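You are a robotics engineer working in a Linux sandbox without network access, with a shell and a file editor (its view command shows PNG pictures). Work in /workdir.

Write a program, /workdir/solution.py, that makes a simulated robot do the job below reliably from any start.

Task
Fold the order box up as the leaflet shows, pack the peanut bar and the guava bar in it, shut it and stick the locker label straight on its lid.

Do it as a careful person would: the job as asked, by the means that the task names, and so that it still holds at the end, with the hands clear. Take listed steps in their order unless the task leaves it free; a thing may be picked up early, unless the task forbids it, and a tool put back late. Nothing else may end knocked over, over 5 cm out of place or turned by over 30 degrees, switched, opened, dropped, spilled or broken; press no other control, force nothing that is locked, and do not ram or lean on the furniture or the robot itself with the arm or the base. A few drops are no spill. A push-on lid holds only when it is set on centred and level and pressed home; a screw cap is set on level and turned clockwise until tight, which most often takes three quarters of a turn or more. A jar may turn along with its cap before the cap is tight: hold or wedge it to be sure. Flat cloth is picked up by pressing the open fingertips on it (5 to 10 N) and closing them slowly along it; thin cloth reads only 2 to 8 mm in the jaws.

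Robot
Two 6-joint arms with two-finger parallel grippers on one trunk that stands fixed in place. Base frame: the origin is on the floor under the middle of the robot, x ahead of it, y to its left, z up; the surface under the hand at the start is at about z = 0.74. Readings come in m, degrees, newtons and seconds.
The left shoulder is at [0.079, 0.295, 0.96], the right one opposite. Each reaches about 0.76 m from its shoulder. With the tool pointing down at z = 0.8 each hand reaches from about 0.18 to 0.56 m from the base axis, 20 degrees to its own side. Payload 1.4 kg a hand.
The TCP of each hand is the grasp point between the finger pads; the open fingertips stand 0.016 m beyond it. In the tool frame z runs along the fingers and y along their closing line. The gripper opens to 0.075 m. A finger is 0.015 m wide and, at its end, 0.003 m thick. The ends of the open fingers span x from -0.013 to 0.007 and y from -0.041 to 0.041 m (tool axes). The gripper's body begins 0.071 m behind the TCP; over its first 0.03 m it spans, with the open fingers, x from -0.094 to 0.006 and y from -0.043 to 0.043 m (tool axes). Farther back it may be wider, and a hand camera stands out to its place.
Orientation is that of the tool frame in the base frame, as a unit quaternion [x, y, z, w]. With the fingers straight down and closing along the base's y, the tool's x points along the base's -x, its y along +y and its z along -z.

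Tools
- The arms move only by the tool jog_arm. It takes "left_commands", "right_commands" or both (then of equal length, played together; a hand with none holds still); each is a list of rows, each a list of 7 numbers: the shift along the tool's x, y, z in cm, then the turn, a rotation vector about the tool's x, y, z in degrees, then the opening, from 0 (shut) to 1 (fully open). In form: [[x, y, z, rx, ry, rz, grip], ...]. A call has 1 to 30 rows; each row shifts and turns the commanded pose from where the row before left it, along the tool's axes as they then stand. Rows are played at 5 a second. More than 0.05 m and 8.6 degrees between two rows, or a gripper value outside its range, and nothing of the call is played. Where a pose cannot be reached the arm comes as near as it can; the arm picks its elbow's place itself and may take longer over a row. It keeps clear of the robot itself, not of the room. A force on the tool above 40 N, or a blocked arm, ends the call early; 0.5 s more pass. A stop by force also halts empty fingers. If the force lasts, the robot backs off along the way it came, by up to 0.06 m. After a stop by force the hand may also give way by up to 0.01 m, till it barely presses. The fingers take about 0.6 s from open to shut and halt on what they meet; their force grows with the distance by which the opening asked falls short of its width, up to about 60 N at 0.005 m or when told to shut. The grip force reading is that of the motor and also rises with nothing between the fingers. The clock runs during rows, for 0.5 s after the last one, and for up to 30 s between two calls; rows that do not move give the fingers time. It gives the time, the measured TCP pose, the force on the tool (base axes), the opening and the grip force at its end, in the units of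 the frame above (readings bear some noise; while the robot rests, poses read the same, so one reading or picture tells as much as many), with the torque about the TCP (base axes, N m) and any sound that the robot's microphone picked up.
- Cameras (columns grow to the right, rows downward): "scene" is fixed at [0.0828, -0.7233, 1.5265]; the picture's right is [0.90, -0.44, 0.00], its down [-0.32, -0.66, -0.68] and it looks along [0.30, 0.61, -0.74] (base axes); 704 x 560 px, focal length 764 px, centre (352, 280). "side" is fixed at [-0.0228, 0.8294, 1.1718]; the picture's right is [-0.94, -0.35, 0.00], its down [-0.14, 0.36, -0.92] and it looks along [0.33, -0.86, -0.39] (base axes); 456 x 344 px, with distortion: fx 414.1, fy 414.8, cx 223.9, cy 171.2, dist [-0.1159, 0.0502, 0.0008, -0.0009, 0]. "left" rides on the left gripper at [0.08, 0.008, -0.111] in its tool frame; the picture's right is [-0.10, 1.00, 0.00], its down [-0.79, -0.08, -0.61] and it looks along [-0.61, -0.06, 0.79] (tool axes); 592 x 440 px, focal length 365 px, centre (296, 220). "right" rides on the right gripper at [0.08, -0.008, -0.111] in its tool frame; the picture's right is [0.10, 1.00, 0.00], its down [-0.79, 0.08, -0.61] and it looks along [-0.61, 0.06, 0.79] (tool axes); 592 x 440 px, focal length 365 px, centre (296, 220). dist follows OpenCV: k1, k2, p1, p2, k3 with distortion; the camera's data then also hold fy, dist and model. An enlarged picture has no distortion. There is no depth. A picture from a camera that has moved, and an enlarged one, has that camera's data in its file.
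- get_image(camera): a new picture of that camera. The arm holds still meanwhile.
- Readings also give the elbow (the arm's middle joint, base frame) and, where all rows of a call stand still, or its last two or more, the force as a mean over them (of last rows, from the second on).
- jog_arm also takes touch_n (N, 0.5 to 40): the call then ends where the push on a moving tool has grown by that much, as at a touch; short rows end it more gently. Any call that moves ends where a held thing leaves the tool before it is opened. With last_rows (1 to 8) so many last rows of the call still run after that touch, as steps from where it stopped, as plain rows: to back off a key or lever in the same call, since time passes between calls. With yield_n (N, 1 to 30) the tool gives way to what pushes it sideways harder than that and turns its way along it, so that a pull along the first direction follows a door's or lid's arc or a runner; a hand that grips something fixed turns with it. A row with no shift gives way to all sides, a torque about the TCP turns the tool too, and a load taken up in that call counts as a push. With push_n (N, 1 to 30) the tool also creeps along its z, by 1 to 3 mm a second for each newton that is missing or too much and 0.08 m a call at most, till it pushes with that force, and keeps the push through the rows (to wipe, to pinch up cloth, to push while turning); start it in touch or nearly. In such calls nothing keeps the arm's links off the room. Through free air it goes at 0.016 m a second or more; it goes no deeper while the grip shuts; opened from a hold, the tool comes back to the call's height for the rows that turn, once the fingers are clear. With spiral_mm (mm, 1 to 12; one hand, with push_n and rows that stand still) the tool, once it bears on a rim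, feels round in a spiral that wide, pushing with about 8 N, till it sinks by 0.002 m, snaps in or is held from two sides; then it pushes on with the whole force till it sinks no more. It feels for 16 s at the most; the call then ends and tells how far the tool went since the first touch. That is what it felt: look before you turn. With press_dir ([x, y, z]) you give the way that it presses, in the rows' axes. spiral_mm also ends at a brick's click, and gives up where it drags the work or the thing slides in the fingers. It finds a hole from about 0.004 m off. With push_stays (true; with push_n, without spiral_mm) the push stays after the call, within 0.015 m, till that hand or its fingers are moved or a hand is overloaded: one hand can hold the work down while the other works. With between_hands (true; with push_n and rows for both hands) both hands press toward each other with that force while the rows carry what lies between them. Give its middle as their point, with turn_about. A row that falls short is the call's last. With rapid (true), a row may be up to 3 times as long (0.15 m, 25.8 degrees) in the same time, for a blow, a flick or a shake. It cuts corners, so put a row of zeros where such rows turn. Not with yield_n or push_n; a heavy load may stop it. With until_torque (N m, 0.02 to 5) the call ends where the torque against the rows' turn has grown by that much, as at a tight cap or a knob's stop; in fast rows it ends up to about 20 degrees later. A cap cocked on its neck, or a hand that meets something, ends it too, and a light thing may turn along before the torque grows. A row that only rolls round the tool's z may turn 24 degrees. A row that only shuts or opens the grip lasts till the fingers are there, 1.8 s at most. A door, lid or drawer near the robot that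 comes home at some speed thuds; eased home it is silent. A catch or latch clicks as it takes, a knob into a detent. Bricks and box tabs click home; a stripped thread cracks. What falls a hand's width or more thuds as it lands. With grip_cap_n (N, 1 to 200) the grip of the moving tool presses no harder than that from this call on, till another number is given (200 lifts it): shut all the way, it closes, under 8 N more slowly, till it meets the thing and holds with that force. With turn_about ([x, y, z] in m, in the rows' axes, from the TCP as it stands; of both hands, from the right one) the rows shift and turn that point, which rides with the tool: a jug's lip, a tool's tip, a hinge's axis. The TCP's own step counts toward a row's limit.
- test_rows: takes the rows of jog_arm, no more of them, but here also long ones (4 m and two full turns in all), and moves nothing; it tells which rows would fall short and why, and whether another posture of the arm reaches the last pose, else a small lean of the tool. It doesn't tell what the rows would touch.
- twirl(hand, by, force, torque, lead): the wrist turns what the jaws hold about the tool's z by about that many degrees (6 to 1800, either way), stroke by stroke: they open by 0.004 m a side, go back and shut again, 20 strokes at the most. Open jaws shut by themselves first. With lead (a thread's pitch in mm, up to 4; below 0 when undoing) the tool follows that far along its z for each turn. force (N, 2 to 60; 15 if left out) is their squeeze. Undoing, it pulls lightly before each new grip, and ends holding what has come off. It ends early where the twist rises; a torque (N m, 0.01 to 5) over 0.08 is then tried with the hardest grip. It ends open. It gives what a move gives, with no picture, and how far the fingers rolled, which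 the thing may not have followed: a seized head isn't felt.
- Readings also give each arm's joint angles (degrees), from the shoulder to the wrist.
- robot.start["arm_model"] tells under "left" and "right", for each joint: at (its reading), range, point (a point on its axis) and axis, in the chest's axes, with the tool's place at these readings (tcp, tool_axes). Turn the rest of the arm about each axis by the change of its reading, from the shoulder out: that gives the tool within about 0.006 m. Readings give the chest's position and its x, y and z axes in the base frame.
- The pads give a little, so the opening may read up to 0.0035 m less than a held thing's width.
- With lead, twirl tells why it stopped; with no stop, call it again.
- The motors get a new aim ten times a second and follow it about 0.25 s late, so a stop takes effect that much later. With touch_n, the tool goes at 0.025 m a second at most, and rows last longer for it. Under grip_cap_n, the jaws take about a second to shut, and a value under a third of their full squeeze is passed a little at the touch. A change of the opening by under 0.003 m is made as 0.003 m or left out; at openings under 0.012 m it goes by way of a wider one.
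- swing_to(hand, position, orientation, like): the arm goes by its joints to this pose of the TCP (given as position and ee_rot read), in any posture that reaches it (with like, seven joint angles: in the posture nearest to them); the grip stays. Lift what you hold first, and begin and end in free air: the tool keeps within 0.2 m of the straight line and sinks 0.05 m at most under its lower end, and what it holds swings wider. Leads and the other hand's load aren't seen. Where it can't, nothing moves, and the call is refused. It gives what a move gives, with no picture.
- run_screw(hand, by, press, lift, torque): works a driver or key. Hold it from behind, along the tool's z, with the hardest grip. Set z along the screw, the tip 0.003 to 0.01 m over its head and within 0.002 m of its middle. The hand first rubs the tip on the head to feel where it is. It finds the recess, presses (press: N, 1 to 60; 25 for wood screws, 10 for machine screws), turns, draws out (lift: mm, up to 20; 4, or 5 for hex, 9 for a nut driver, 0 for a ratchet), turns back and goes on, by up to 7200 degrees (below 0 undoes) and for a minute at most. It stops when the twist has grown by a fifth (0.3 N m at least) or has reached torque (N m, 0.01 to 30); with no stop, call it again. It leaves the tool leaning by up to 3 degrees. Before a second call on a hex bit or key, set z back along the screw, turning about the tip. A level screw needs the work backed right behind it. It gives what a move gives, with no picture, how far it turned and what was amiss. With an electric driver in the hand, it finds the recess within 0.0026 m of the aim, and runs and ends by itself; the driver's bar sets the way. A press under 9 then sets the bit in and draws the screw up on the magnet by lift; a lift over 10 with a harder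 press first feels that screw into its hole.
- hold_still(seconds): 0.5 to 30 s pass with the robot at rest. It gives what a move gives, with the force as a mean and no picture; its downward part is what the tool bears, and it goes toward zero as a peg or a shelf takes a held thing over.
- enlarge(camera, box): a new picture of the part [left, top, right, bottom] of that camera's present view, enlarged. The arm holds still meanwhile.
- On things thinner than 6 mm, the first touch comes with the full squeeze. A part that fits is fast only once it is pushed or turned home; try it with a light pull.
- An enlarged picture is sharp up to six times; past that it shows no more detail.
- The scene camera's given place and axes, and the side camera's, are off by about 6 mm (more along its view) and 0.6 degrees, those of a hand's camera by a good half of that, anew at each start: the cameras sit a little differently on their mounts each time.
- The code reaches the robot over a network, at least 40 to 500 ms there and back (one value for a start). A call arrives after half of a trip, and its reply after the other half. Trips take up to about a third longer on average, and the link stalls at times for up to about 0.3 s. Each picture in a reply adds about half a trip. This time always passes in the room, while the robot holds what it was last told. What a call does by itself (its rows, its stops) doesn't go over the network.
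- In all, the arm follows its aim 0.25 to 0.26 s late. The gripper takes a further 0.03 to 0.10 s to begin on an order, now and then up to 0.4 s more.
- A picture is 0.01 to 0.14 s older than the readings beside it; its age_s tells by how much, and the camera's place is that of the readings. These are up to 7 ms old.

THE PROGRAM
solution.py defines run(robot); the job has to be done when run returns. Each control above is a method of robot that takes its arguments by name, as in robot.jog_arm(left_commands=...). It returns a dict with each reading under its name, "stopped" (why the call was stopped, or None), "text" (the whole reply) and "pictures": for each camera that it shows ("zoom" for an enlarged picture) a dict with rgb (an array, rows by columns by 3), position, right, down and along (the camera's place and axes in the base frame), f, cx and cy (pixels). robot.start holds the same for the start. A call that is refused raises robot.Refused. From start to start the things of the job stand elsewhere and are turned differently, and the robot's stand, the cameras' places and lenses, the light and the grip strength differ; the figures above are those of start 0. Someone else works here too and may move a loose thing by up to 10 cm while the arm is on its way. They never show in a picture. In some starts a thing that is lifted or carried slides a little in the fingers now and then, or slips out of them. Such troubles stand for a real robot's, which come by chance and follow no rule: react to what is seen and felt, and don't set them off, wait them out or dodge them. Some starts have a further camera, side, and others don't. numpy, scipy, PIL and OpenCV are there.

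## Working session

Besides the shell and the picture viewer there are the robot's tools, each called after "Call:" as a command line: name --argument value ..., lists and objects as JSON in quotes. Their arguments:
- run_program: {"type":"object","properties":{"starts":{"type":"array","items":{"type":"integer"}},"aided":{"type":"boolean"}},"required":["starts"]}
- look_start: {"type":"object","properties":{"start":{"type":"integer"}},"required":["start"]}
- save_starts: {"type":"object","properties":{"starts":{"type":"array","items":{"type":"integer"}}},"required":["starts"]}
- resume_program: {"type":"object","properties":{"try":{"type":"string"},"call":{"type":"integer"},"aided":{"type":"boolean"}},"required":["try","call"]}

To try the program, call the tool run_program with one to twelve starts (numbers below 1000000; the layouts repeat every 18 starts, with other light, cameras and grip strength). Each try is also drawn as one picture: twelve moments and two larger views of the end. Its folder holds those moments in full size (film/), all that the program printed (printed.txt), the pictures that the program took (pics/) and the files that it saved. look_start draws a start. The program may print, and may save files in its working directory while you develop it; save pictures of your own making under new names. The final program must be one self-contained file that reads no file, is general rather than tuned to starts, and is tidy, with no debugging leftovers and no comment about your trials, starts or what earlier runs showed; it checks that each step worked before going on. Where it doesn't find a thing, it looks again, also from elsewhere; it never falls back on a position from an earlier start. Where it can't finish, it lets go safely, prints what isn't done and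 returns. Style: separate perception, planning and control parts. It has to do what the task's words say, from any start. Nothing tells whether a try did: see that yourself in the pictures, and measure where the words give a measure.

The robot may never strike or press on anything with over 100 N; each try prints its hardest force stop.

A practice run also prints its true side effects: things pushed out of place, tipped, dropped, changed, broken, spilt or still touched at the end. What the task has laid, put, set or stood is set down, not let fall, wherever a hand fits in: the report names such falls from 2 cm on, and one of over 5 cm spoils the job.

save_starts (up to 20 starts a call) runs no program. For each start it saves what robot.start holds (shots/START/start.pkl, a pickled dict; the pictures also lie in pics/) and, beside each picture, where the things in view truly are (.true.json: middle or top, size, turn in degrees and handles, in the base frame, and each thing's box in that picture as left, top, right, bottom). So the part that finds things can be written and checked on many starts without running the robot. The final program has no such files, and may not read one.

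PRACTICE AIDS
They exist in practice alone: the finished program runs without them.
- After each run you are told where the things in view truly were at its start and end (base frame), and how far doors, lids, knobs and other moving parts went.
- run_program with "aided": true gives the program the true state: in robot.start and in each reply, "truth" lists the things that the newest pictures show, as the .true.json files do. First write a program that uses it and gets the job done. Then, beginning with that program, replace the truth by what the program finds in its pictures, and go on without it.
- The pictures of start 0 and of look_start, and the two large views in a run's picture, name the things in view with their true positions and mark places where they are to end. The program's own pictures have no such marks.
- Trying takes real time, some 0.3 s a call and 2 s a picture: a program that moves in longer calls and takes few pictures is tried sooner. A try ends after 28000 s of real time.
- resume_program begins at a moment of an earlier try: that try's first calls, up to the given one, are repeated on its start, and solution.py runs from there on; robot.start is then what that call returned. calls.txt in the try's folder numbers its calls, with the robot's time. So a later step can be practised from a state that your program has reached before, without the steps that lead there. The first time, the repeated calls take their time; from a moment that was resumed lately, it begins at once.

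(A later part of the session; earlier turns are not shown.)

```bash
cd /workdir && cat src/f2_moves.py src/g0_body.py
```

```text
BAR_BALLS = np.vstack([chain_of_balls((-34, y, 0, 10), (34, y, 0, 10), 4) for y in (-17, 17)])


def bar_grips(bar, hand_leans):
    """Ways to take a bar by its long sides: the tip pose in the bar's frame, and the steps up to the lift."""
    for side, turn, lean in product(SIDES, (0, 180), hand_leans):
        held = standing(hand(0, lean), np.array([-0.005, 0, -0.004]), 0.06)
        grasp = bar @ pose(rot(Z, turn)) @ held
        yield side, lean, held, [Step(drawn_back(grasp, 0.075), WIDEST), Step(drawn_back(grasp, 0.025), WIDEST, exact=True),
                                 Step(grasp, WIDEST, pace=0.005), Step(grasp, squeeze=5.0),
                                 Step(shifted(grasp, 0.015 * Z), check=True)]


def bar_packs(world, bar, across):
    """Ways to lay a bar from front to back in the tray, this many mm left of its middle. The hand
    leans toward the robot there, so that it clears the lid."""
    moves = []
    for side, lean, held, steps in bar_grips(bar, [(-30, 0), (-36, 0)]):
        def laid(back, height, opening=0.0, inward=0.0, **more):
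            place = np.array([back, across - np.sign(across) * inward, height + 10]) * MM
            return Step(world.box @ pose(p=place) @ held, opening, **more)

        steps = steps + [laid(-2, 80, inward=10), laid(-2, 66, inward=5, exact=True), laid(0, 8), laid(9, 4, pace=0.004),
                         laid(9, 0, push=-3 * Z, pace=0.003), laid(9, 0), laid(9, 0, 0.06, squeeze=FULL_GRIP),
                         laid(2, 25, 0.06), laid(-6, 80, 0.06, 10)]
        moves.append(Move(side, steps, (lean[0] / 60) ** 2, lean))
    return moves


def bar_shifts(bar, goals):
    """Ways to put a bar down elsewhere on the table; each goal comes with its cost."""
    moves = []
    for side, lean, held, steps in bar_grips(bar, list(product((-45, -30, -15, 0, 15, 25), (0, -12, 12)))):
        for cost, goal in goals:
            laid = goal @ held
            ending = [Step(shifted(laid, 0.015 * Z)), Step(laid, push=-3 * Z, pace=0.004), Step(laid),
                      Step(laid, WIDEST, squeeze=FULL_GRIP), Step(shifted(laid, 0.05 * Z), WIDEST)]
            moves.append(Move(side, steps + ending, cost + (lean[0] / 40) ** 2 + (lean[1] / 10) ** 2, (lean, goal[:2, 3])))
    return moves


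# A wing's angle, and the left hand's heading and lean as it sweeps it there, under the tuck flap
WING_SWEEP = [(0, -70, 0, 60), (55, -70, -10, 62), (110, -72, -22, 68), (165, -78, -26, 77)]


def wing_folds(world, side, goal):
    name, mirror = side + " wing", SIGN[side]
    course, moves = there_and_back(world.angles[name], goal, 22), []
    states = [{name: angle, "lid": world.angles["lid"] + 8 * effort * cos(angle * 0.75)} for angle, effort, _ in course]
    frames = [world.frames(**state)[name] for state in states]
    for turn, upright in product((0, -20, 20), (0, 18)):
        steps = []
        for (angle, effort, is_goal), state, frame in zip(course, states, frames):
            heading, ahead, out = looked_up(WING_SWEEP, angle)
            out -= np.interp(angle, [55, 120], [upright, 0])
            tip = pose(world.box[:3, :3] @ hand(mirror * (heading + turn), (ahead, mirror * out)), apply(frame, [0.158, mirror * 0.117, 0]))
            steps.append(Step(against(frame, name, tip, -frame[:3, 2])[0], 0.0, 2.8 * effort * frame[:3, 2], state,
                              dwell=is_goal * SETTING, tracked=effort == 1))
        first, last = (shifted(steps[i].tip, -0.015 * frames[i][:3, 2]) for i in (0, -1))
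        clear = 0.04 * mirror * world.box[:3, 1] + 0.02 * Z
        steps = [Step(shifted(first, clear)), Step(first, exact=True)] + steps
        steps += [Step(tip, angles=steps[-1].angles) for tip in (last, shifted(last, clear))]
        moves.append(Move(side, steps, abs(turn) / 40 + upright / 50, (turn, upright)))
    return moves


def tuck_folds(world, goal):
    """Ways to pinch the tuck flap of the upright lid and bend it forward; the upper finger alone then
    presses it on, along the lid, so that the lid's own crease stays as it is."""
    leaning = {"lid": -3.0}
    upright, hinge, moves, start = Hinge(world, "tuck"), Hinge(world, "tuck", **leaning), [], world.angles["tuck"]
    for side, flip, slant, along in product(SIDES, (1, -1), (15, 30, 45), (0, 20, 40)):
        finger = OuterFinger(hinge, 53.4, -SIGN[side] * along, flip, -SIGN[side] * slant)

        def pressing(angle, force, **more):
            tilt, overlap, opening, back = (np.interp(angle, [100, goal], ends) for ends in ((16, 22), (19, 24), (20, 32), (0.1, 0.4)))
            step = finger.under(angle, tilt, overlap, opening, pace=0.005, **more)
            return replace(step, push=force * (back * world.box[:3, 0] - Z))

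        grip = Step(pose(astride(upright, start, flip, finger.slant), upright.point(finger.along, 39, start)))
        steps = [Step(drawn_back(grip.tip, 0.05), 0.04), Step(grip.tip, 0.04, exact=True), grip, grip]
        folds = carried(world, "tuck", grip, [{"tuck": a, **leaning} for a in span(start, 80, 21)[1:]])
        steps += [replace(step, push=-6.5 * sin(step.angles["tuck"]) * Z) for step in folds]
        steps += [pressing(105, 6), pressing(goal, 5.5, dwell=3.0), pressing(95, 1.5), pressing(70, 0)]
        steps += [replace(steps[-1], tip=drawn_back(shifted(steps[-1].tip, 0.008 * Z), by)) for by in (0.0, 0.05)]
        moves.append(Move(side, steps, (slant / 60) ** 2, (flip, slant, along)))
    return moves


@dataclass
class Wedge:
    """A hand astride the ridge between the lid and its bent tuck flap, leaning to its own side by the slant."""
    world: World
    side: str
    slant: float

    def facing(self, lean):
        """The hand's orientation, leaning toward the box's front, and the way from its front finger to its rear one."""
        mirror = SIGN[self.side]
        R = self.world.box[:3, :3] @ rot(Y, -lean) @ hand(-90 * mirror, (0, self.slant * mirror))
        return R, mirror * R[:, 1]

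    def on(self, name, beyond, state):
        """The point of a panel's outside that lies this many mm beyond the ridge, and the way into the panel there."""
        frame = self.world.frames(**state)[name]
        return apply(frame, np.array([223.6 + beyond, SIGN[self.side] * 28, -1.5]) * MM), frame[:3, 2]

    def step(self, lid, tuck, spare=0.0, push=0.0, clear=0.0, radius=30.0, **more):
        """The front finger bears on the tuck flap at this radius; the rear one keeps the spare mm from the lid."""
        state, lean = {"lid": lid, "tuck": tuck}, max(lid - 38, 0)
        (R, rearward), (front, _), (ridge, inward) = self.facing(lean), self.on("tuck", radius, state), self.on("lid", 0, state)
        opening = min((ridge - front) @ inward / (rearward @ inward) + spare * MM, WIDEST)
        push = push * self.world.box[:3, :3] @ [sin(lean / 2), 0, -cos(lean / 2)]
        return Step(pose(R, front + rearward * opening / 2 + clear * MM * Z), opening, push, state, 0.005, **more)

    def pressing(self, lid, push, lean=-4.0, opening=0.064, clear=0.0, **more):
        """The rear finger bears on the lid."""
        state, (R, rearward) = {"lid": lid, "tuck": 100.0}, self.facing(lean)
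        return Step(pose(R, self.on("lid", -32, state)[0] - opening / 2 * rearward + clear * MM * Z), opening, -push * Z, state, 0.005, **more)


WEDGED = 126  # with the tuck flap bent this far the wedge doesn't slip, and the flap keeps the spring that holds the lid shut


def wedges(world):
    return [Wedge(world, side, slant) for side, slant in product(SIDES, (15, 25, 35))]


def lid_shuts(world):
    """Ways to shut the lid: one finger bends the tuck flap far in, the other closes on the lid behind
    it, and the two carry that wedge down until the flap is inside the front wall. The rear finger
    then presses the lid home."""
    moves, lid, tuck = [], max(world.angles["lid"], 0.0), world.angles["tuck"]
    for wedge in wedges(world):
        at = wedge.step
        steps = [at(lid, tuck, 25, clear=35), at(lid, tuck, 25, clear=15, exact=True)]
        steps += [at(lid, bent, spare, push, radius=radius, tracked=True)
                  for bent, spare, push, radius in ((tuck + 15, 15, 2.5, 28), (110, 4, 4, 28), (WEDGED, 0, 3.5, 33))]
        steps += [at(down, WEDGED, 0, np.interp(down, [15, 50], [2.0, 1.0]), radius=33, tracked=True) for down in span(min(lid + 16, 60), 70, 18)]
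        steps[-1].check = True
        steps += [wedge.pressing(74, 2, 18, 0.046), wedge.pressing(76, 2, 5), wedge.pressing(80, 2), wedge.pressing(90, 3),
                  wedge.pressing(91, 10, dwell=SETTING), wedge.pressing(90, 0), wedge.pressing(90, 0, clear=50)]
        moves.append(Move(wedge.side, steps, abs(wedge.slant - 25) / 30, wedge.slant))
    return moves


PINCH = np.array([-0.009, 0.0, 0.0])  # where the fingers meet on the label
HANGING_STRIP = turn_about(PINCH, Y, 30) @ inv(STRIP_TO_LABEL)  # and about where its coloured strip then droops to


def label_grip(angle, flip, slant):
    """In the label's frame, the tip pose that pinches its near edge by the faces, with the hand raised by the angle."""
    return pose(rot(Y, angle - 90) @ hand(-90 * flip, (0, slant)), PINCH)


def lid_middle(world):
    return pose(world.box[:3, :3], apply(world.frames()["lid"], [0.1689, 0, -CARD / 2]))


def on_lower_finger(tip, opening, **more):
    """The step at which the lower of the two open fingers is where the shut ones are in this pose."""
    return Step(shifted(tip, opening / 2 * tip[:3, 1] * np.sign(tip[2, 1])), opening, **more)


def label_takes(world, label):
    """Ways to get a finger under the part of the label that stands out from the feeder, to pinch it
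    and to peel it off; each ends in the pose in which that grip lays it on the lid."""
    moves = []
    for side, way in product(SIDES, product((40, 48, 56), (1, -1), (0, -15, -30, 15, 30))):
        grip, wide = label_grip(*way), 29 / cos(way[0])

        def at(x, z, opening=0.0, **more):
            return on_lower_finger(label @ shifted(grip, np.array([x, 0, z]) * MM), opening * MM, **more)

        steps = [at(-35, 25, wide), at(-26, -19, wide), at(0, -19, wide, exact=True), at(0, -9, wide * 0.55, pace=0.004),
                 at(0, -4, 10, pace=0.003), at(0, -4, 10), at(1, -1, 0), at(1, -1, squeeze=25.0), at(0, 14, pace=0.003),
                 at(-10, 45, pace=0.004, check=True), Step(shifted(lid_middle(world) @ grip, 0.05 * Z)), Step(lid_middle(world) @ grip)]
        moves.append(Move(side, steps, ((way[0] - 35) / 18) ** 2 + (way[2] / 30) ** 2, way))
    return moves


def label_laying(world, side, held):
    """The steps that lay down a label whose strip has this pose in the hand: its far edge comes first, and the
    rest is turned down about that. Then those that draw the lower finger out from under it."""
    lid, tip = lid_middle(world), pose(HANGING_STRIP[:3, :3]) @ inv(held)
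    (x, y, z), R = tip[:3, 3], tip[:3, :3]
    length, droop = np.hypot(x, z) + 0.005, np.degrees(np.arctan2(z, -x))
    arc = [lid @ pose(R, (0.023 - length * cos(angle), y, length * sin(angle))) for angle in np.linspace(droop, 5, 4)]
    out = shifted(arc[-1], -0.028 * unit(arc[-1][:3, 2] * [1, 1, 0] + lid[:3, 0]))
    return Move(side, [Step(shifted(arc[0], 0.025 * Z)), Step(shifted(arc[0], 0.012 * Z), exact=True),
                       *(Step(tip, pace=0.003) for tip in arc), Step(arc[-1], push=-2 * Z, check=True),
                       on_lower_finger(arc[-1], 0.01), on_lower_finger(arc[-1], 0.01, squeeze=FULL_GRIP),
                       on_lower_finger(out, 0.01, pace=0.003), on_lower_finger(drawn_back(out, 0.03), 0.01)])


def label_holds(world, side):
    """Ways to press the label's far part on the lid while the other hand still has its near edge."""
    moves, lid = [], lid_middle(world)
    for heading, ahead, out in product((-120, -90, -60, -30, 0), (0, 12, 24), (25, 40, 52)):
        tip = lid @ standing(hand(SIGN[side] * heading, (ahead, SIGN[side] * out)), np.array([0.012, SIGN[side] * 0.024, 0]))
        steps = [Step(drawn_back(tip, 0.045)), Step(shifted(tip, 0.008 * Z), exact=True), Step(tip, pace=0.003), Step(tip, push=-6 * Z)]
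        moves.append(Move(side, steps, (out / 80) ** 2, (heading, ahead, out)))
    return moves


def label_presses(world):
    """Ways to press the label on all over, from its middle outward, with both fingertips."""
    moves, lid = [], lid_middle(world)
    for side, lean in product(SIDES, (0, -12, -24)):
        steps = []
        for opening, row in product((0.008, 0.027, 0.046, 0.064), (0.0, 0.015, -0.015)):
            tip = lid @ standing(hand(0, (lean, 0)), row * X)
            above = Step(shifted(tip, 0.008 * Z), opening)
            steps += [replace(above, exact=not steps), Step(tip, opening, pace=0.004), *[Step(tip, opening, -7 * Z)] * 3, above, above]
        moves.append(Move(side, [Step(shifted(steps[0].tip, 0.03 * Z))] + steps, (lean / 16) ** 2, lean))
    return moves
# ==============================================================================================
# CONTROL: the soft arms, aimed so that the fingertips go where they should
# ==============================================================================================

BREAKAWAY = 0.15  # degrees of travel over which a joint's friction turns round


def trailing(side, q, slip):
    """The degrees by which each joint trails its command when it has last moved that way."""
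    load = AS_BUILT[side].gravity_torque(q)
    band = [0.43, 0.27, 0.32, 0.85, 0.82, 0.68] + np.abs(load) * [0, 0.14, 0.14, 0.27, 0.49, 0]
    return band * slip + [-0.09, 0.07, -0.28, 0.22, -0.03, -0.01] + load * [0, -0.03, -0.01, -0.09, -0.34, 0]


def read_pose(reply, side):
    """Where the motors say that the fingertips are."""
    return pose(Rotation.from_quat(reply[side + "_ee_rot"]).as_matrix(), reply[side + "_position"]) @ TCP_TO_TIP


class Arm:
    def __init__(self, side, reply):
        self.side, self.built = side, AS_BUILT[side]
        self.model = ArmModel(side, inv(read_pose(reply, side)) @ camera_pose(reply["pictures"][side]))
        self.slip = np.zeros(6)  # the way in which each joint has last moved
        self.read(reply)
        self.aimed_opening = min(self.opening, WIDEST)
        self.restart()

    def read(self, reply):
        q = joints_from_reading(self.side, reply[self.side + "_joint angles"])
        J = self.built.jacobian(q, TCP_TO_TIP[2, 3])
        finer = np.array(reply[self.side + "_position"]) - (self.built.forward(q) @ TIP_TO_TCP)[:3, 3]
        self.q = q + np.degrees(J.T @ np.linalg.solve(J @ J.T + 0.002 * np.eye(3), finer))
        self.opening, self.reading = reply[self.side + "_opening"], read_pose(reply, self.side)

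    def restart(self):
        self.command, self.slip, self.trim, self.push = self.reading, np.zeros(6), np.zeros(6), np.zeros(3)
        self.aim, self.aimed_q = self.tip, self.q.copy()

    @property
    def chain(self):
        return self.model.chain

    @property
    def true_joints(self):
        return self.q + self.model.error(self.q, self.slip)

    @property
    def tip(self):
        return self.chain.forward(self.true_joints)

    def command_for(self, tip, push):
        """The pose to ask for so that, past friction and give, the tips get there with that force."""
        q = self.chain.inverse(tip)
        q = q - self.model.error(q, np.zeros(6))
        self.slip = np.clip(self.slip + (q - self.aimed_q) / BREAKAWAY, -1, 1)
        self.aim, self.aimed_q, self.push = tip, q, push
        lead = trailing(self.side, q, self.slip) - self.model.play * self.slip + self.trim
        return self.built.forward(np.clip(q + lead + push @ self.built.give(q), JOINT_LOW - 3, JOINT_HIGH + 3))

    def make_up(self, share, most=4.0):
        """Trims the command by a share of what the joints lack, up to so many newtons' worth."""
        miss = share * (self.aimed_q - self.q - self.model.play * self.slip)
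        slip = np.clip(self.slip + miss / BREAKAWAY, -1, 1)
        trim, self.slip = self.trim + miss - (slip - self.slip) * BREAKAWAY, slip
        force = np.linalg.lstsq(self.built.give(self.q).T, trim, rcond=None)[0]
        self.trim = trim / max(1.0, np.linalg.norm(force) / most)

    def exerted(self):
        """The force of the fingertips, judged by how far the joints trail their commands."""
        lag = self.built.inverse(self.command) - self.q - trailing(self.side, self.q, self.slip)
        return np.linalg.lstsq(self.built.give(self.q).T, lag, rcond=None)[0]


class Body:
    """Both arms and the cameras."""

    def __init__(self, robot):
        self.robot = robot
        self.arms = {side: Arm(side, robot.start) for side in SIDES}
        self.heard = ""

    def call(self, name, **arguments):
        reply = getattr(self.robot, name)(**arguments)
        if "left_position" in reply:
            for arm in self.arms.values():
                arm.read(reply)
            self.heard += reply["text"]
        return reply

    def follow(self, **steps):
        """Leads one hand, or both together, through their steps."""
        now = {side: Step(self.arms[side].aim, self.arms[side].aimed_opening, self.arms[side].push) for side in steps}
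        course = []
        for goals in zip(*steps.values()):
            goals = dict(zip(steps, goals))
            count = 1
            for side, goal in goals.items():
                distance, angle = gap(now[side].tip, goal.tip)
                change = np.linalg.norm((goal.push - now[side].push) * [1, 1, 0.25])
                count = max(count, *np.ceil([distance / goal.pace, angle / 7, change / 1.5,
                                             abs(goal.opening - now[side].opening) / 0.025]).astype(int))
            course += [{side: Step(blend(now[side].tip, goal.tip, s), (1 - s) * now[side].opening + s * goal.opening,
                                   (1 - s) * now[side].push + s * goal.push) for side, goal in goals.items()}
                       for s in np.arange(1, count + 1) / count]
            now = goals
        if any(np.isnan(self.arms[side].chain.inverse(np.array([goals[side].tip for goals in course]))).any() for side in steps):
            raise Failure("out of the arm's reach")
        while course:
            course = course[self._play(course):]

    def _rows(self, goals):
        """The rows that take each hand on to its goal."""
        ends = {side: (self.arms[side].command, self.arms[side].command_for(goal.tip, goal.push))
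                for side, goal in goals.items()}
        count = max(int(max(distance / 0.048, angle / 8.3)) + 1 for distance, angle in (gap(*e) for e in ends.values()))
        rows = [{} for _ in range(count)]
        for side, (start, end) in ends.items():
            arm = self.arms[side]
            arm.aimed_opening = float(np.clip(goals[side].opening, 0, WIDEST))
            for i, row in enumerate(rows):
                command = blend(start, end, (i + 1) / count)
                change, arm.command = TCP_TO_TIP @ inv(arm.command) @ command @ TIP_TO_TCP, command
                row[side] = [*(100 * change[:3, 3]).tolist(), *np.degrees(log_rot(change[:3, :3])).tolist(),
                             arm.aimed_opening / WIDEST]
        return rows

    def _play(self, course):
        """Plays as much of the course as one call takes and tells how many of its goals that was."""
        rows, reached = [], []
        while len(rows) < 26 and len(set(reached)) < len(course):
            more = self._rows(course[len(set(reached))])
            rows, reached = rows + more, reached + [len(set(reached)) + 1] * len(more)
        reply = self.call("jog_arm", **{side + "_commands": [row[side] for row in rows] for side in course[0]})
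        if not reply["stopped"] and "out of reach" not in reply["text"]:
            return reached[-1]
        for side in course[0]:
            if not self.regain(side) and "%s hand" % OTHER[side] not in reply["text"]:
                self.arms[side].restart()
        parted = re.search(r"row (\d+).*left the tool", reply["stopped"] or "")
        if not parted:
            raise Failure("a move ended early: %s" % (reply["stopped"] or "out of reach"))
        return reached[min(int(parted[1]), len(rows)) - 1]

    def regain(self, side):
        """Makes the commanded pose known again, as is needed after a move that was cut short; tells whether that worked."""
        arm = self.arms[side]
        tcp, here = arm.reading @ TIP_TO_TCP, arm.reading
        try:
            self.call("swing_to", hand=side, position=tcp[:3, 3].tolist(), like=joints_to_reading(side, arm.q),
                      orientation=Rotation.from_matrix(tcp[:3, :3]).as_quat().tolist())
        except self.robot.Refused:
            return False
        arm.restart()
        arm.command = here
        return True

    def check_arrival(self, side):
        """In free air, a hand that rests far from its aim has another commanded pose than is thought."""
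        arm = self.arms[side]
        goal = Step(arm.aim, arm.aimed_opening)
        if gap(arm.tip, arm.aim)[0] > 0.006 and self.regain(side):
            self.follow(**{side: [goal] * 2})

    def squeeze(self, side, force=200.0, opening=0.0, rows=4):
        """Shuts the fingers to this opening, with no more than this force from now on."""
        self.arms[side].aimed_opening = opening
        self.call("jog_arm", grip_cap_n=force, **{side + "_commands": [[0.0] * 6 + [opening / WIDEST]] * rows})

    def settle(self, side, tolerance=0.002, tries=2):
        """In free air, trims the command until the tips are at their aim."""
        arm = self.arms[side]
        for _ in range(tries):
            if np.linalg.norm((arm.tip - arm.aim)[:3, 3] * [1, 1, 0.4]) < tolerance:
                break
            arm.make_up(0.6)
            self.follow(**{side: [Step(arm.aim, arm.aimed_opening)] * 2})
        arm.trim = np.zeros(6)
```

```bash
cd /workdir && cat dev/b_harness.py dev/c_replay.py off.py bd.sh rep.sh tmp/rep.py; cat src/b_model.py
```

```text
ROBOT=None; RESUME=None; OVERRIDE=False; STOP=None; DEVTRIES=None; WATCH={}
class D: pass
def dev_init():
    global V; V=D(); V.n=0; V.t=0; V.fresh=0; V.truth={}; V.G=None; V.looks=[]; V.pics=[]; V.places={}; V.shown={}; V.stage=0; V.tb=None
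def log(*a):
    t=re.sub(r'np\.(float|int)\d+\(([^)]*)\)',r'\2',' '.join(map(str,a))).replace('array','')
    if DRY: OUT.append(t)
    else: open('log.txt','a').write(f'{V.n} {V.t:.0f}s {t}\n')
OUT=[]
def note(r):
    for t in r.get('truth') or []: V.truth[t['name']]=dict(t,n=V.n)
    V.t=r.get('t',V.t)
def patch(cls,name):
    old=getattr(cls,name)
    def deco(f): setattr(cls,name,lambda *a,**k:f(old,*a,**k))
    return deco
@patch(Body,'call')
def _(old,s,name,**kw):
    V.n+=1
    if DRY:
        for a in s.arms.values(): a.q=a.aimed_q.copy(); a.opening=a.aimed_opening
        V.t+=.7+.2*len(kw.get('left_commands') or kw.get('right_commands') or [])+kw.get('seconds',0)
        return dict(stopped=None,text='')
    if name not in('get_image','enlarge'): V.fresh=V.n
    r=old(s,name,**kw); note(r)
    if name=='enlarge': p=r['pictures']['zoom']; V.pics.append((V.n,kw['camera'],p['f'],p['cx'],p['cy']))
    elif 'left_position' in r:
        for l in r['text'].split('\n'):
            if l and not l.startswith(('t:','left_','right_','chest','left joints','right joints','stops so')): log('  >>',l[:110])
    return r
@patch(Body,'regain')
def _(old,s,side):
    a=s.arms[side]; e=rr((a.tip-a.aim)[:3,3]*1e3); r=old(s,side); log('   regain',side,e,'' if r else 'REFUSED'); return r
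def fresh(n): return V.truth.get(n,{'n':-1})['n']>=V.fresh
def truebox(w):
    T=V.truth
    if not fresh('order box'): return None,0
    b=T['order box']; a=b['yaw']+90; c=np.array(b['centre']); A=[];Bq=[]; tip=np.degrees(np.arcsin(np.clip((c[2]-.7415)/.0565,0,1))) if b['tilt']>2 and V.stage<=3 else 0.
    if tip and b['tilt']<40: tip=b['tilt']
    f=lambda u:.0565+(u-.0565)*cos(tip)
    if w.box is not None: a0=yawof(w.box); a=a0+wrap(a-a0,180)
    for n,p in (('left outer wall',(0,.0932)),('right outer wall',(0,-.0932)),('front wall',(-.0565,0)),('back wall',(.0565,0))):
        if fresh('order box '+n): A.append(p); Bq.append(T['order box '+n]['pivot'][:2])
    A=np.array(A+[(0,0.)]);A[:,0]=f(A[:,0]);Bq=np.array(Bq+[c[:2]])
    if len(A)>3:
        a0,b0=A-A.mean(0),Bq-Bq.mean(0); a2=np.degrees(np.arctan2((a0[:,0]*b0[:,1]-a0[:,1]*b0[:,0]).sum(),(a0*b0).sum())); a+=np.clip(wrap(a2-a),-.5,.5)
    R=rot(Z,a); return pose(R,[*(Bq-A@R[:2,:2].T).mean(0),.7415]),tip
def trueangles(w):
    B,tip=truebox(w); A={k:V.truth['order box '+v]['now'] for k,v in TN.items() if fresh('order box '+v)}
    if B is not None: A['bottom']=tip
    if 'back' in A: A['back']-=tip
    return B,A
def truething(n):
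    t=V.truth.get({'label':'locker label'}.get(n,n))
    return None if not t else (np.eye(4) if V.G is None else V.G)@pose(rot(Z,t['yaw']+90),t['centre'])
dpose=lambda A,B,p=360:rr([*((A-B)[:2,3]*1e3),wrap(yawof(A)-yawof(B),p)],1)
bstr=lambda B:f'{B[0,3]*1e3:.0f},{B[1,3]*1e3:.0f},{yawof(B):.1f}'
@patch(Eyes,'view')
def _(old,s,camera,*a,**k):
    v=old(s,camera,*a,**k); v.rec=dict(pic=V.pics[-1],run=os.path.basename(os.getcwd()),place=v.place,white=s.white[camera],doubt=v.doubt); V.places[V.n]=v.place; V.views.append(v) if hasattr(V,'views') else 0; return v
@patch(Fit,'support')
def _(old,s,*a):
    r=old(s,*a)
    if not a and 'V' in globals(): V.sup=r
    return r
@patch(Eyes,'look')
def _(old,s,*a,**k):
    w=s.world
    if DRY: w.worked=set(); return 0.
    rec=dict(box=w.box,angles=dict(w.angles),worked=set(w.worked),k=k,stage=V.stage,arms={x:(m.true_joints,m.opening,m.model.values) for x,m in s.body.arms.items()}); V.views=[]; err=None; t0=time.process_time()
    try: d=old(s,*a,**k)
    except Failure as e: err=e; d=0.
    B,A=trueangles(w); rec.update(n=V.n,views=[v.rec for v in V.views],est=(w.box,dict(w.angles))); del V.views; t=''; bad=False
    if B is not None and V.G is not None:
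        B=V.G@B; bad=apart(B,w.box)>.005; t=f' E{dpose(w.box,B)}'*int(apart(B,w.box)>.0025); tl=V.truth['order box']['tilt']; t+=f' TILT{tl}'*(tl>1)
    rec['true']=(B if V.G is not None else None,A); V.looks.append(rec)
    for n in NAMES:
        e=w.angles[n]; x=A.get(n); wrong=x is not None and abs(e-x)>(12 if n.endswith(('top','inner')) else 5)
        if wrong or abs((e if x is None else x)-V.shown.get(n,0))>(1.5 if n in('front','back') else 2.5): t+=f' {ab(n)}={e:.0f}?' if x is None else f' {ab(n)}={x:.0f}'+f'(!{e:.0f})'*int(wrong); V.shown[n]=e if x is None else x
        if wrong and OVERRIDE: w.angles[n]=x
    if V.tb is None or apart(V.tb,w.box)>.002: t=' box '+bstr(w.box)+t; V.tb=w.box
    if t or V.sup[1]<.55: log(f'   look {V.sup[1]:.2f}{t}')
    if OVERRIDE and (bad or err) and B is not None: w.box=B; w.worked=set(); return apart(B,rec['box'])
    if err: raise err
    return d
@patch(Eyes,'spot')
def _(old,s,camera,name,near=None,*a,**k):
    if DRY: return near
    r=old(s,camera,name,near,*a,**k); T=truething(name)
    if r is None or T is None or V.G is not None and (V.stage or np.linalg.norm((r-T)[:2,3])>.003): log('   spot',camera,name,'None' if r is None else bstr(r)+('' if T is None else ' E'+dpose(r,T,180)+' z%.0f'%((r-T)[2,3]*1e3)))
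    return r
@patch(Eyes,'is_in_box')
def _(old,s,n):
    if DRY: return True
    r=old(s,n); t=V.truth[n]; log('   in box',r,rr(apply(inv(s.world.box)@V.G,t['centre'])*1e3),'yaw %.0f'%wrap(t['yaw']+90-yawof(s.world.box),180),'tilt',t['tilt']); return r
@patch(Eyes,'measure_arms')
def _(old,s):
    old(s); s.view('scene',around(s.world.box[:3,3],.1)) if V.truth else 0; B=truebox(s.world)[0]
    if B is not None: V.G=s.world.box@inv(B)
    log('   cal %.2f'%s.misfit,*(rr(a.model.values[3,:5],1) for a in s.body.arms.values()),'G',dpose(s.world.box,B) if B is not None else '')
@patch(Eyes,'_take_shot')
def _(old,s,*a):
    r=old(s,*a)
    if not r: log('   shot failed',a,rr(V.sup,2))
    return r
@patch(Eyes,'survey')
def _(old,s):
    old(s); w=s.world; log('   edge %.3f'%w.table_edge,'leaflet',None if w.leaflet is None else bstr(w.leaflet))
def explain(P,m,touched=(),other=None):
    ch=P.arms[m.side].chain; q=ch.inverse(np.array([s.tip for s in m.steps])); o={}; op=np.array([s.opening for s in m.steps])
    for i,s in enumerate(m.steps):
        g,b=P.gaps(arm_balls(ch,q[i],s.opening),s,touched)
        for n in g:
            if g[n]<b[n].berth*.5: o[ab(n)]=min(o.get(ab(n),(99,0)),(int(g[n]*1e3),i))
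    if other:
        a=P.arms[other.side]; g=ball_gaps(arm_balls(ch,q,op),arm_balls(a.chain,a.chain.inverse(other.steps[-1].tip),other.steps[-1].opening))
        if g.min()<.022: o['ARM']=(int(g.min()*1e3),int(g.argmin()))
    g=P.own_room(m.side,q,op,np.array([s.push for s in m.steps]))
    if g.min()<.015: o['OWN']=(int(g.min()*1e3),int(g.argmin()))
    mg=joint_margin(P.as_read(m.side,q)).min()
    return f'{m.side[0].upper()} {m.note} c{m.cost:.1f} '+' '.join(f'{k}:{v[0]}@{v[1]}' for k,v in o.items())+f' margin{mg:.0f}'*int(mg<8)
def why(P,moves,n=2):
    o=[]
    for m in moves:
        ch=P.arms[m.side].chain; q=ch.inverse(np.array([s.tip for s in m.steps])); j=joint_margin(P.as_read(m.side,q)); sh=np.nan_to_num(P.own_room(m.side,q,np.array([s.opening for s in m.steps]),np.array([s.push for s in m.steps])),nan=1)
        o.append((min(j.min(),sh.min()*1e3-8),m.side,m.note,'step',int(j.argmin()),rr(q[j.argmin()]),'own',int(sh.argmin()),int(sh.min()*1e3)))
    for e in sorted(o,key=lambda e:-e[0])[:n]: log('  why %.0f'%e[0],*e[1:])
def caller():
    f=sys._getframe(3); w=f.f_locals.get('ways'); return getattr(getattr(w,'func',w),'__name__',f.f_code.co_name)
@patch(Planner,'best')
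def _(old,s,moves,touched,*a,**k):
    c=caller()
    if c[0]=='_' or c in('withdraw','park'): return old(s,moves,touched,*a,**k)
    try: m=old(s,moves,touched,*a,**k)
    except Failure:
        if c!='can_pack': why(s,moves)
        raise
    if c!='can_pack': log(' #',c,explain(s,m,touched))
    return m
@patch(Planner,'best_beside')
def _(old,s,moves,touched,other,*a):
    m=old(s,moves,touched,other,*a)
    if caller()!='approach': log(' #  beside',explain(s,m,touched))
    elif np.linalg.norm((m.steps[0].tip[:3,3]-MIDDLE)[:2])>.4: log(' #  far rest',m.side,'%.1f'%m.cost)
    return m
@patch(Eyes,'held_strip')
def _(old,s,g):
    if DRY: return g
    r=old(s,g); t=V.truth['locker label']; T=truething('label'); L=g@STRIP_TO_LABEL; F=pose(rot(Z,yawof(L)),L[:3,3]); loc=lambda p:rr(apply(inv(F),p)*1e3)
    log('   held true',loc(T[:3,3]),'yaw %.1f tilt %d'%(wrap(yawof(T)-yawof(F),180),t['tilt']),'seen',None if r is None else loc((r@STRIP_TO_LABEL)[:3,3])+' yaw/roll'+rr(np.degrees((inv(F)@r)[[0,2],1])*[-1,1],1)); return r
@patch(Eyes,'label_on')
def _(old,s,lid): return lid if DRY else old(s,lid)
@patch(Planner,'best_with_hold')
def _(old,s,moves,touched,holds):
    if caller()=='first_place_cost': return old(s,moves,touched,holds)
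    try: m,h=old(s,moves,touched,holds)
    except Failure: why(s,moves); raise
    log(' #',caller(),explain(s,m,touched,h),'| hold','same' if JOB.hands.has_hold(h) else explain(s,replace(h,steps=h.steps[-1:]),h.pinches)); return m,h
@patch(Planner,'way')
def _(old,s,side,*a,**k):
    r=old(s,side,*a,**k)
    if r[1]>4:
        A=s.arms[side]; O=s.arms[OTHER[side]]; b=arm_balls(A.chain,r[0],a[1]); g,_=s.gaps(b,Step(None),()); g['ARM']=ball_gaps(b,arm_balls(O.chain,O.true_joints,O.opening)); g['OWN']=s.own_room(side,r[0],a[1])
        log('   WAY',side,'%.1f'%r[1],sys._getframe(3).f_code.co_name,*(f'{ab(n)}:{v.min()*1e3:.0f}@{v.argmin()}' for n,v in g.items() if v.min()<(.02 if n.isupper() else .008)))
    return r
@patch(Hands,'lead')
def _(old,s,side,steps):
    W=WATCH.get(V.stage)
    if DRY or not W or len(steps)<W.get('min',8): return old(s,side,steps)
    for i,st in enumerate(steps):
        old(s,side,[st]); a=s.arms[side]
        for c in W.get('cams',['scene']): JOB.eyes.view(c,around(a.tip[:3,3],W.get('r',.07)) if c not in SIDES else None)
        B,A=trueangles(s.world)
        log(f'     {i}',' '.join(f'{ab(n)}={A[n]:.0f}' for n in W['names'] if n in A),'tip',rr(apply(inv(s.world.box),a.tip[:3,3])*1e3),'e',rr((a.tip-a.aim)[:3,3]*1e3),'f',rr(a.exerted(),1),'o%.0f'%(a.opening*1e3),'' if B is None else 'B'+dpose(V.G@B,s.world.box)+' t%d'%V.truth['order box']['tilt'])
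class Pk(pickle.Pickler):
    def persistent_id(s,o):
        if isinstance(o,type) and globals().get(o.__name__) is o and o.__module__==Body.__module__: return o.__name__
        if o is ROBOT: return 'ROBOT'
class Uk(pickle.Unpickler):
    def persistent_load(s,i): return globals()[i]
def logged(act):
    def f():
        try: act()
        except Failure as e: log('  FAIL',e,[x.name for x in traceback.extract_tb(e.__traceback__) if x.name not in('f','_','<lambda>','expect')]); raise
    return f
def stages_loop(job):
    global TRIES
    st=job.stages()
    while V.stage<len(st) and V.stage!=STOP:
        what,act,done=st[V.stage]
        if not DRY: L,V.looks=V.looks,[]; Pk(open(f'ck_{V.stage}.pkl','wb')).dump((job,V)); V.looks=L
        log(f'== {V.stage} {what}'+('' if DRY else f' (real {time.time()-T0:.0f} cpu {time.process_time():.0f})'))
        job.attempt(what,logged(act),done); V.stage+=1
def final():
    for c in JOB.eyes.fixed: JOB.eyes.view(c,around(JOB.world.box[:3,3]+.04*Z,.12))
    B,A=trueangles(JOB.world); L=V.truth['locker label']
    return 'label '+rr(apply(inv(B),L['centre'])*1e3)+' yaw %.0f tilt %d'%(wrap(L['yaw']+90-yawof(B),180),L['tilt'])+''.join(f' {ab(n)}={A[n]:.0f}' for n in A if abs(A[n]-90)>2.5 and n!='bottom')
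def refresh(j):
    b=j.hands.body; b.robot=D(); b.robot.start={'pictures':j.eyes.first}; j.hands.rests={s:j.hands._rests(s) for s in SIDES}; b.robot=ROBOT; j.__dict__.setdefault('label_taken',False)
def run(robot):
    global ROBOT,JOB,V,T0; ROBOT=robot; dev_init(); T0=time.time()
    try:
        if RESUME: JOB,V=Uk(open('/workdir/runs/%s/ck_%d.pkl'%(RESUME[0].replace('_','_start'),RESUME[1]),'rb')).load(); refresh(JOB)
        else: note(robot.start); JOB=Job(robot)
        globals().get('main',stages_loop)(JOB); log('DONE' if STOP is None else 'STOPPED')
    except Exception as e: log('EXC',repr(e),[(f.name,f.lineno) for f in traceback.extract_tb(e.__traceback__) if f.name not in('f','_','<lambda>')][2:])
    if V.stage>19 and SHUT and V.G is not None: log('FINAL',final())
    log(f'end real {time.time()-T0:.0f} cpu {time.process_time():.0f} pics {len(V.pics)}'); pickle.dump(dict(looks=V.looks,pics=V.pics,places=V.places),open('looks.pkl','wb'))
def dry(S,show=True,edge=None):
    global JOB,expect,ROBOT; dev_init(); OUT.clear(); ROBOT=R=D(); R.start=pickle.load(open(f'/workdir/shots/{S}/start.pkl','rb')); R.Refused=KeyError
    job=JOB=Job(R); w=job.world; V.truth={k:dict(v,n=0) for k,v in start_truth(S).items()}; w.box=truebox(w)[0]
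    w.bars={n:truething(n) for n in BARS}; w.label=truething('label'); w.table_edge,w.leaflet=pickle.load(open('/workdir/tmp/lay.pkl','rb'))[S]
    job.surveyed=True; V.stage=1; expect=lambda c,o:None; job.hands.park(*SIDES)
    try: stages_loop(job)
    except Failure as e: log('EXC',e)
    log('t=%.0f calls %d'%(V.t,V.n))
    if show: print('\n'.join(OUT))
def load_looks(pat):
    out=[]
    for d in sorted(x for p in pat.split() for x in glob.glob(f'/workdir/runs/{p}*')):
        if not os.path.exists(d+'/looks.pkl'): continue
        P=pickle.load(open(d+'/looks.pkl','rb')); files=sorted(glob.glob(d+'/pics/*_zoom.json'),key=lambda f:int(os.path.basename(f).split('_')[0]))
        m={p[0]:f for p,f in zip(P['pics'][::-1],files[::-1])}
        for r in P['looks']:
            r['id']=os.path.basename(d).replace('start','')+':%d'%r['n']
            for v in r['views']: v['file']=m.get(v['pic'][0])
            if all(v['file'] for v in r['views']): out.append(r)
    return out
def rec_balls(r):
    B=[arm_balls(Chain(s,nudge(v[3])),q,o) for s,(q,o,v) in r['arms'].items()]
    return np.vstack([np.column_stack(b) for b in B])
def rec_views(r,skip=()):
    o=[]
    for v in r['views']:
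        n,cam,f,cx,cy=v['pic']
        if cam in skip: continue
        w=View(dict(rgb=cv2.imread(v['file'][:-5]+'.png')[...,::-1],f=f,cx=cx,cy=cy),v['place'],v['white'],v['doubt'],rec_balls(r)); w.cam=cam; o.append(w)
    return o
def pic(run,n):
    d=glob.glob(f'/workdir/runs/{run.replace("_","_start")}')[0]; P=pickle.load(open(d+'/looks.pkl','rb')); files=sorted(glob.glob(d+'/pics/*_zoom.png'),key=lambda f:int(os.path.basename(f).split('_')[0]))
    (n,cam,f,cx,cy),fn=min(zip(P['pics'][::-1],files[::-1]),key=lambda e:abs(e[0][0]-n)); J=json.load(open(fn[:-4]+'.json'))
    white=[v['white'] for r in P['looks'] for v in r['views'] if v['pic'][1]==cam][0]
    v=View(dict(rgb=cv2.imread(fn)[...,::-1],f=f,cx=cx,cy=cy),P.get('places',{}).get(n,camera_pose(J)),white); v.cam=cam; v.tag=f'{run}:{n}{cam}'; return v
def show(*spec,n=None,W=None):
    vs=[pic(r,k) for r,ks in zip(spec[::2],spec[1::2]) for k in ks]; montage([overlay(v) for v in vs],[v.tag for v in vs],n,W); return vs
def ck(run,n):
    global JOB,V
    JOB,V=Uk(open('/workdir/runs/%s/ck_%d.pkl'%(run.replace('_','_start'),n),'rb')).load(); return JOB
# offline: python3 off.py script.py  (runs script inside the namespace of the current sources)
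import sys,os,types,glob; src=open(sys.argv[1]).read() if len(sys.argv)>1 and sys.argv[1]!='-' else sys.stdin.read(); os.chdir('/workdir/tmp'); sys.path.insert(0,'/workdir')
m=types.ModuleType('sol'); sys.modules['sol']=m; G=m.__dict__
for f in sorted(glob.glob('/workdir/src/*.py'))+sorted(glob.glob('/workdir/dev/*.py')): exec(compile(open(f).read(),f,'exec'),G)
G['DRY']=True; G['ROBOT']=object(); G['ARGS']=sys.argv[2:]; exec(src,G)
#!/bin/bash
# dev build: bd.sh "OVERRIDE=True; RESUME=('085',3); STOP=5" [extra.py]
cd /workdir; echo "$1" > tmp/cfg.py; ./build.sh src/*.py dev/*.py tmp/cfg.py $2
python3 - <<P
import glob,re
exec(open('tmp/cfg.py').read())
if 'RESUME' in dir():
    d='runs/'+RESUME[0].replace('_','_start'); print(d[5:],[l.split()[0] for l in open(d+'/log.txt') if f'== {RESUME[1]} ' in l])
P
cd /workdir; export MALLOC_MMAP_THRESHOLD_=1000000000 MALLOC_TRIM_THRESHOLD_=1000000000 OMP_NUM_THREADS=1 OPENBLAS_NUM_THREADS=1; (python3 off.py tmp/rep.py "$1" 0 2 "$2" > tmp/d1.txt &  python3 off.py tmp/rep.py "$1" 1 2 "$2" > tmp/d2.txt; wait); sort -t: -k1,1 -k2,2n tmp/d1.txt tmp/d2.txt
# replay: python3 off.py tmp/rep.py "086" part nparts "cfg"
SKIP=(); SHOW=True; STAGES=range(99); exec(ARGS[3] if len(ARGS)>3 else '')
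L=[r for r in load_looks(ARGS[0]) if r['worked'] and r['true'][0] is not None and r['stage'] in STAGES][int(ARGS[1])::int(ARGS[2])]
nb=nt=0; t0=time.process_time()
for r in L:
    A=r['true'][1]; ang=dict(r['angles']); fast=r.get('fast')
    if fast is None:
        fast=(side_panels('left') if r['stage']>8 else [])+(side_panels('right') if r['stage']>9 else []); ang.update(dict.fromkeys(fast,90.))
    f=fit_box(rec_views(r,SKIP),r['box'],ang,[n for n in NAMES if n in r['worked'] and n not in fast],fast,r['k'].get('reach',8))
    bad=[n for n in A if n not in fast and abs(f.angles[n]-A[n])>(14 if n.endswith(('top','inner')) else 3 if n in('front','back') else 5)]
    e=apart(f.box,r['true'][0])>.004; nb+=len(bad)+e; nt+=bool(bad or e)
    if SHOW and (bad or e): print(r['id'],'s%d'%r['stage'],' '.join(f'{ab(n)}={A[n]:.0f}(!{f.angles[n]:.0f})' for n in bad),'E'+dpose(f.box,r['true'][0]) if e else '')
print(ARGS[3:],len(L),'looks; bad',nt,nb,'t %.0f'%(time.process_time()-t0))
# ----------------------------------------------------------------------------------------------
# The order box: rigid panels on creases. Its frame lies in the middle of the bottom panel,
# with x toward the lid, y to the left and z up.
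# ----------------------------------------------------------------------------------------------

CARD = 0.003  # thickness of the board


class Panel:
    """A panel as it lies in the flat blank. Corners are in mm; a third entry marks that the
    edge from that corner on is a crease and not a cut."""

    def __init__(self, parent, pivot, axis, corners, holes=()):
        self.parent = parent
        self.pivot = np.array([pivot[0], pivot[1], 0.0]) / 1000
        self.axis = np.asarray(axis, float)
        self.outline = np.array([[c[0], c[1], 0.0] for c in corners]) / 1000
        self.holes = [np.array([[c[0], c[1], 0.0] for c in hole]) / 1000 for hole in holes]
        self.edges = np.vstack([self._sample(self.outline, [len(c) == 2 for c in corners], 1.0)]
                               + [self._sample(hole, [True] * len(hole), -1.0) for hole in self.holes])
        self.outward = np.cross(Z, self.axis)

    @staticmethod
    def _sample(loop, is_cut, outward, spacing=0.004):
        """Rows of a point on the edge, the way out of the panel there, and whether the edge is cut."""
        following, rows = np.roll(loop, -1, axis=0), []
        outward *= np.sign(np.cross(loop, following)[:, 2].sum())
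        for a, b, cut in zip(loop, following, is_cut):
            count = int(np.linalg.norm(b - a) / spacing + 0.1)
            rows += [[*(a + (i + 0.5) / count * (b - a)), *(outward * np.cross(unit(b - a), Z)), cut] for i in range(count)]
        return rows


def make_panels():
    c = "crease"
    notch = [(-115.3 + 10.5 * np.sin(a), 10.5 * np.cos(a)) for a in np.linspace(0, np.pi, 7)]
    corner = [(255 + 22 * np.sin(a), 55.7 + 22 * np.cos(a)) for a in np.linspace(0, np.pi / 2, 6)]
    slots = [[(a * 18, b * 84.6), (a * 42, b * 84.6), (a * 42, b * 89), (a * 18, b * 89)]
             for a in (1, -1) for b in (1, -1)]
    panels = {
        "bottom": Panel("table", (56.5, 0), Y,
                        [(56.5, 93.2, c), (-56.5, 93.2, c), (-56.5, -93.2, c), (56.5, -93.2, c)], slots),
        "front": Panel("bottom", (-56.5, 0), Y,
                       [(-56.5, 90, c), (-115.3, 90)] + notch + [(-115.3, -90, c), (-56.5, -90, c)]),
        "back": Panel("table", (56.5, 0), -Y, [(56.5, 90, c), (114.2, 90, c), (114.2, -90, c), (56.5, -90, c)]),
        "lid": Panel("back", (114.2, 0), -Y, [(114.2, 82, c), (223.6, 82, c), (223.6, -82, c), (114.2, -82, c)]),
        "tuck": Panel("lid", (223.6, 0), -Y,
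                      [(223.6, 77.7)] + corner + [(u, -v) for u, v in corner[::-1]] + [(223.6, -77.7, c)]),
    }
    ear = [(113, 90), (111.1, 118.2), (96.9, 143), (64, 143), (59.5, 138.4), (59.5, 90, c)]
    wing = [(218.8, 82), (201.5, 131.5), (164, 131.5), (149, 122.8), (137, 113.8), (126.2, 103), (120, 92.4),
            (118, 82, c)]
    inner = [(54.3, 158.1), (51, 215), (41, 215), (39, 218.3), (21, 218.3), (19, 215)]
    inner += [(-u, v) for u, v in inner[:0:-1]] + [(-54.3, 158.1, c)]
    outer = [(58.3, 93.2), (58.3, 151.3, c), (-58.3, 151.3), (-58.3, 93.2, c)]
    top = [(54.5, 151.3), (54.5, 158.1, c), (-54.5, 158.1), (-54.5, 151.3, c)]
    for side, s in SIGN.items():
        def mirrored(corners, along=1.0):
            return [(along * p[0], s * p[1]) + tuple(p[2:]) for p in corners]
        panels[side + " front ear"] = Panel("front", (0, s * 90), s * X, mirrored(ear, -1.0))
        panels[side + " back ear"] = Panel("back", (0, s * 90), s * X, mirrored(ear))
        panels[side + " wing"] = Panel("lid", (0, s * 82), s * X, mirrored(wing))
        panels[side + " outer"] = Panel("bottom", (0, s * 93.2), s * X, mirrored(outer))
        panels[side + " top"] = Panel(side + " outer", (0, s * 151.3), s * X, mirrored(top))
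        panels[side + " inner"] = Panel(side + " top", (0, s * 158.1), s * X, mirrored(inner))
    return panels


PANELS = make_panels()


def side_panels(side):
    return [side + part for part in (" outer", " top", " inner", " front ear", " back ear")]


def bend_range(name):
    """The least and the greatest angle that a crease takes."""
    return {"bottom": (0, 90), "ear": (-60, 135), "outer": (0, 90.5), "top": (0, 95), "inner": (0, 110), "lid": (-14, 91.5),
            "wing": (-90, 165)}.get(name.split()[-1], (0, 165))


def panel_frames(angles, box=np.eye(4)):
    """For each panel, the pose that carries its points in the flat blank to where they are.
    The bottom's angle, like the back wall's, is that by which it is tipped up about the crease between them."""
    frames = {}
    for name, panel in PANELS.items():
        frames[name] = frames.get(panel.parent, box) @ turn_about(panel.pivot, panel.axis, angles.get(name, 0.0))
    return frames
```

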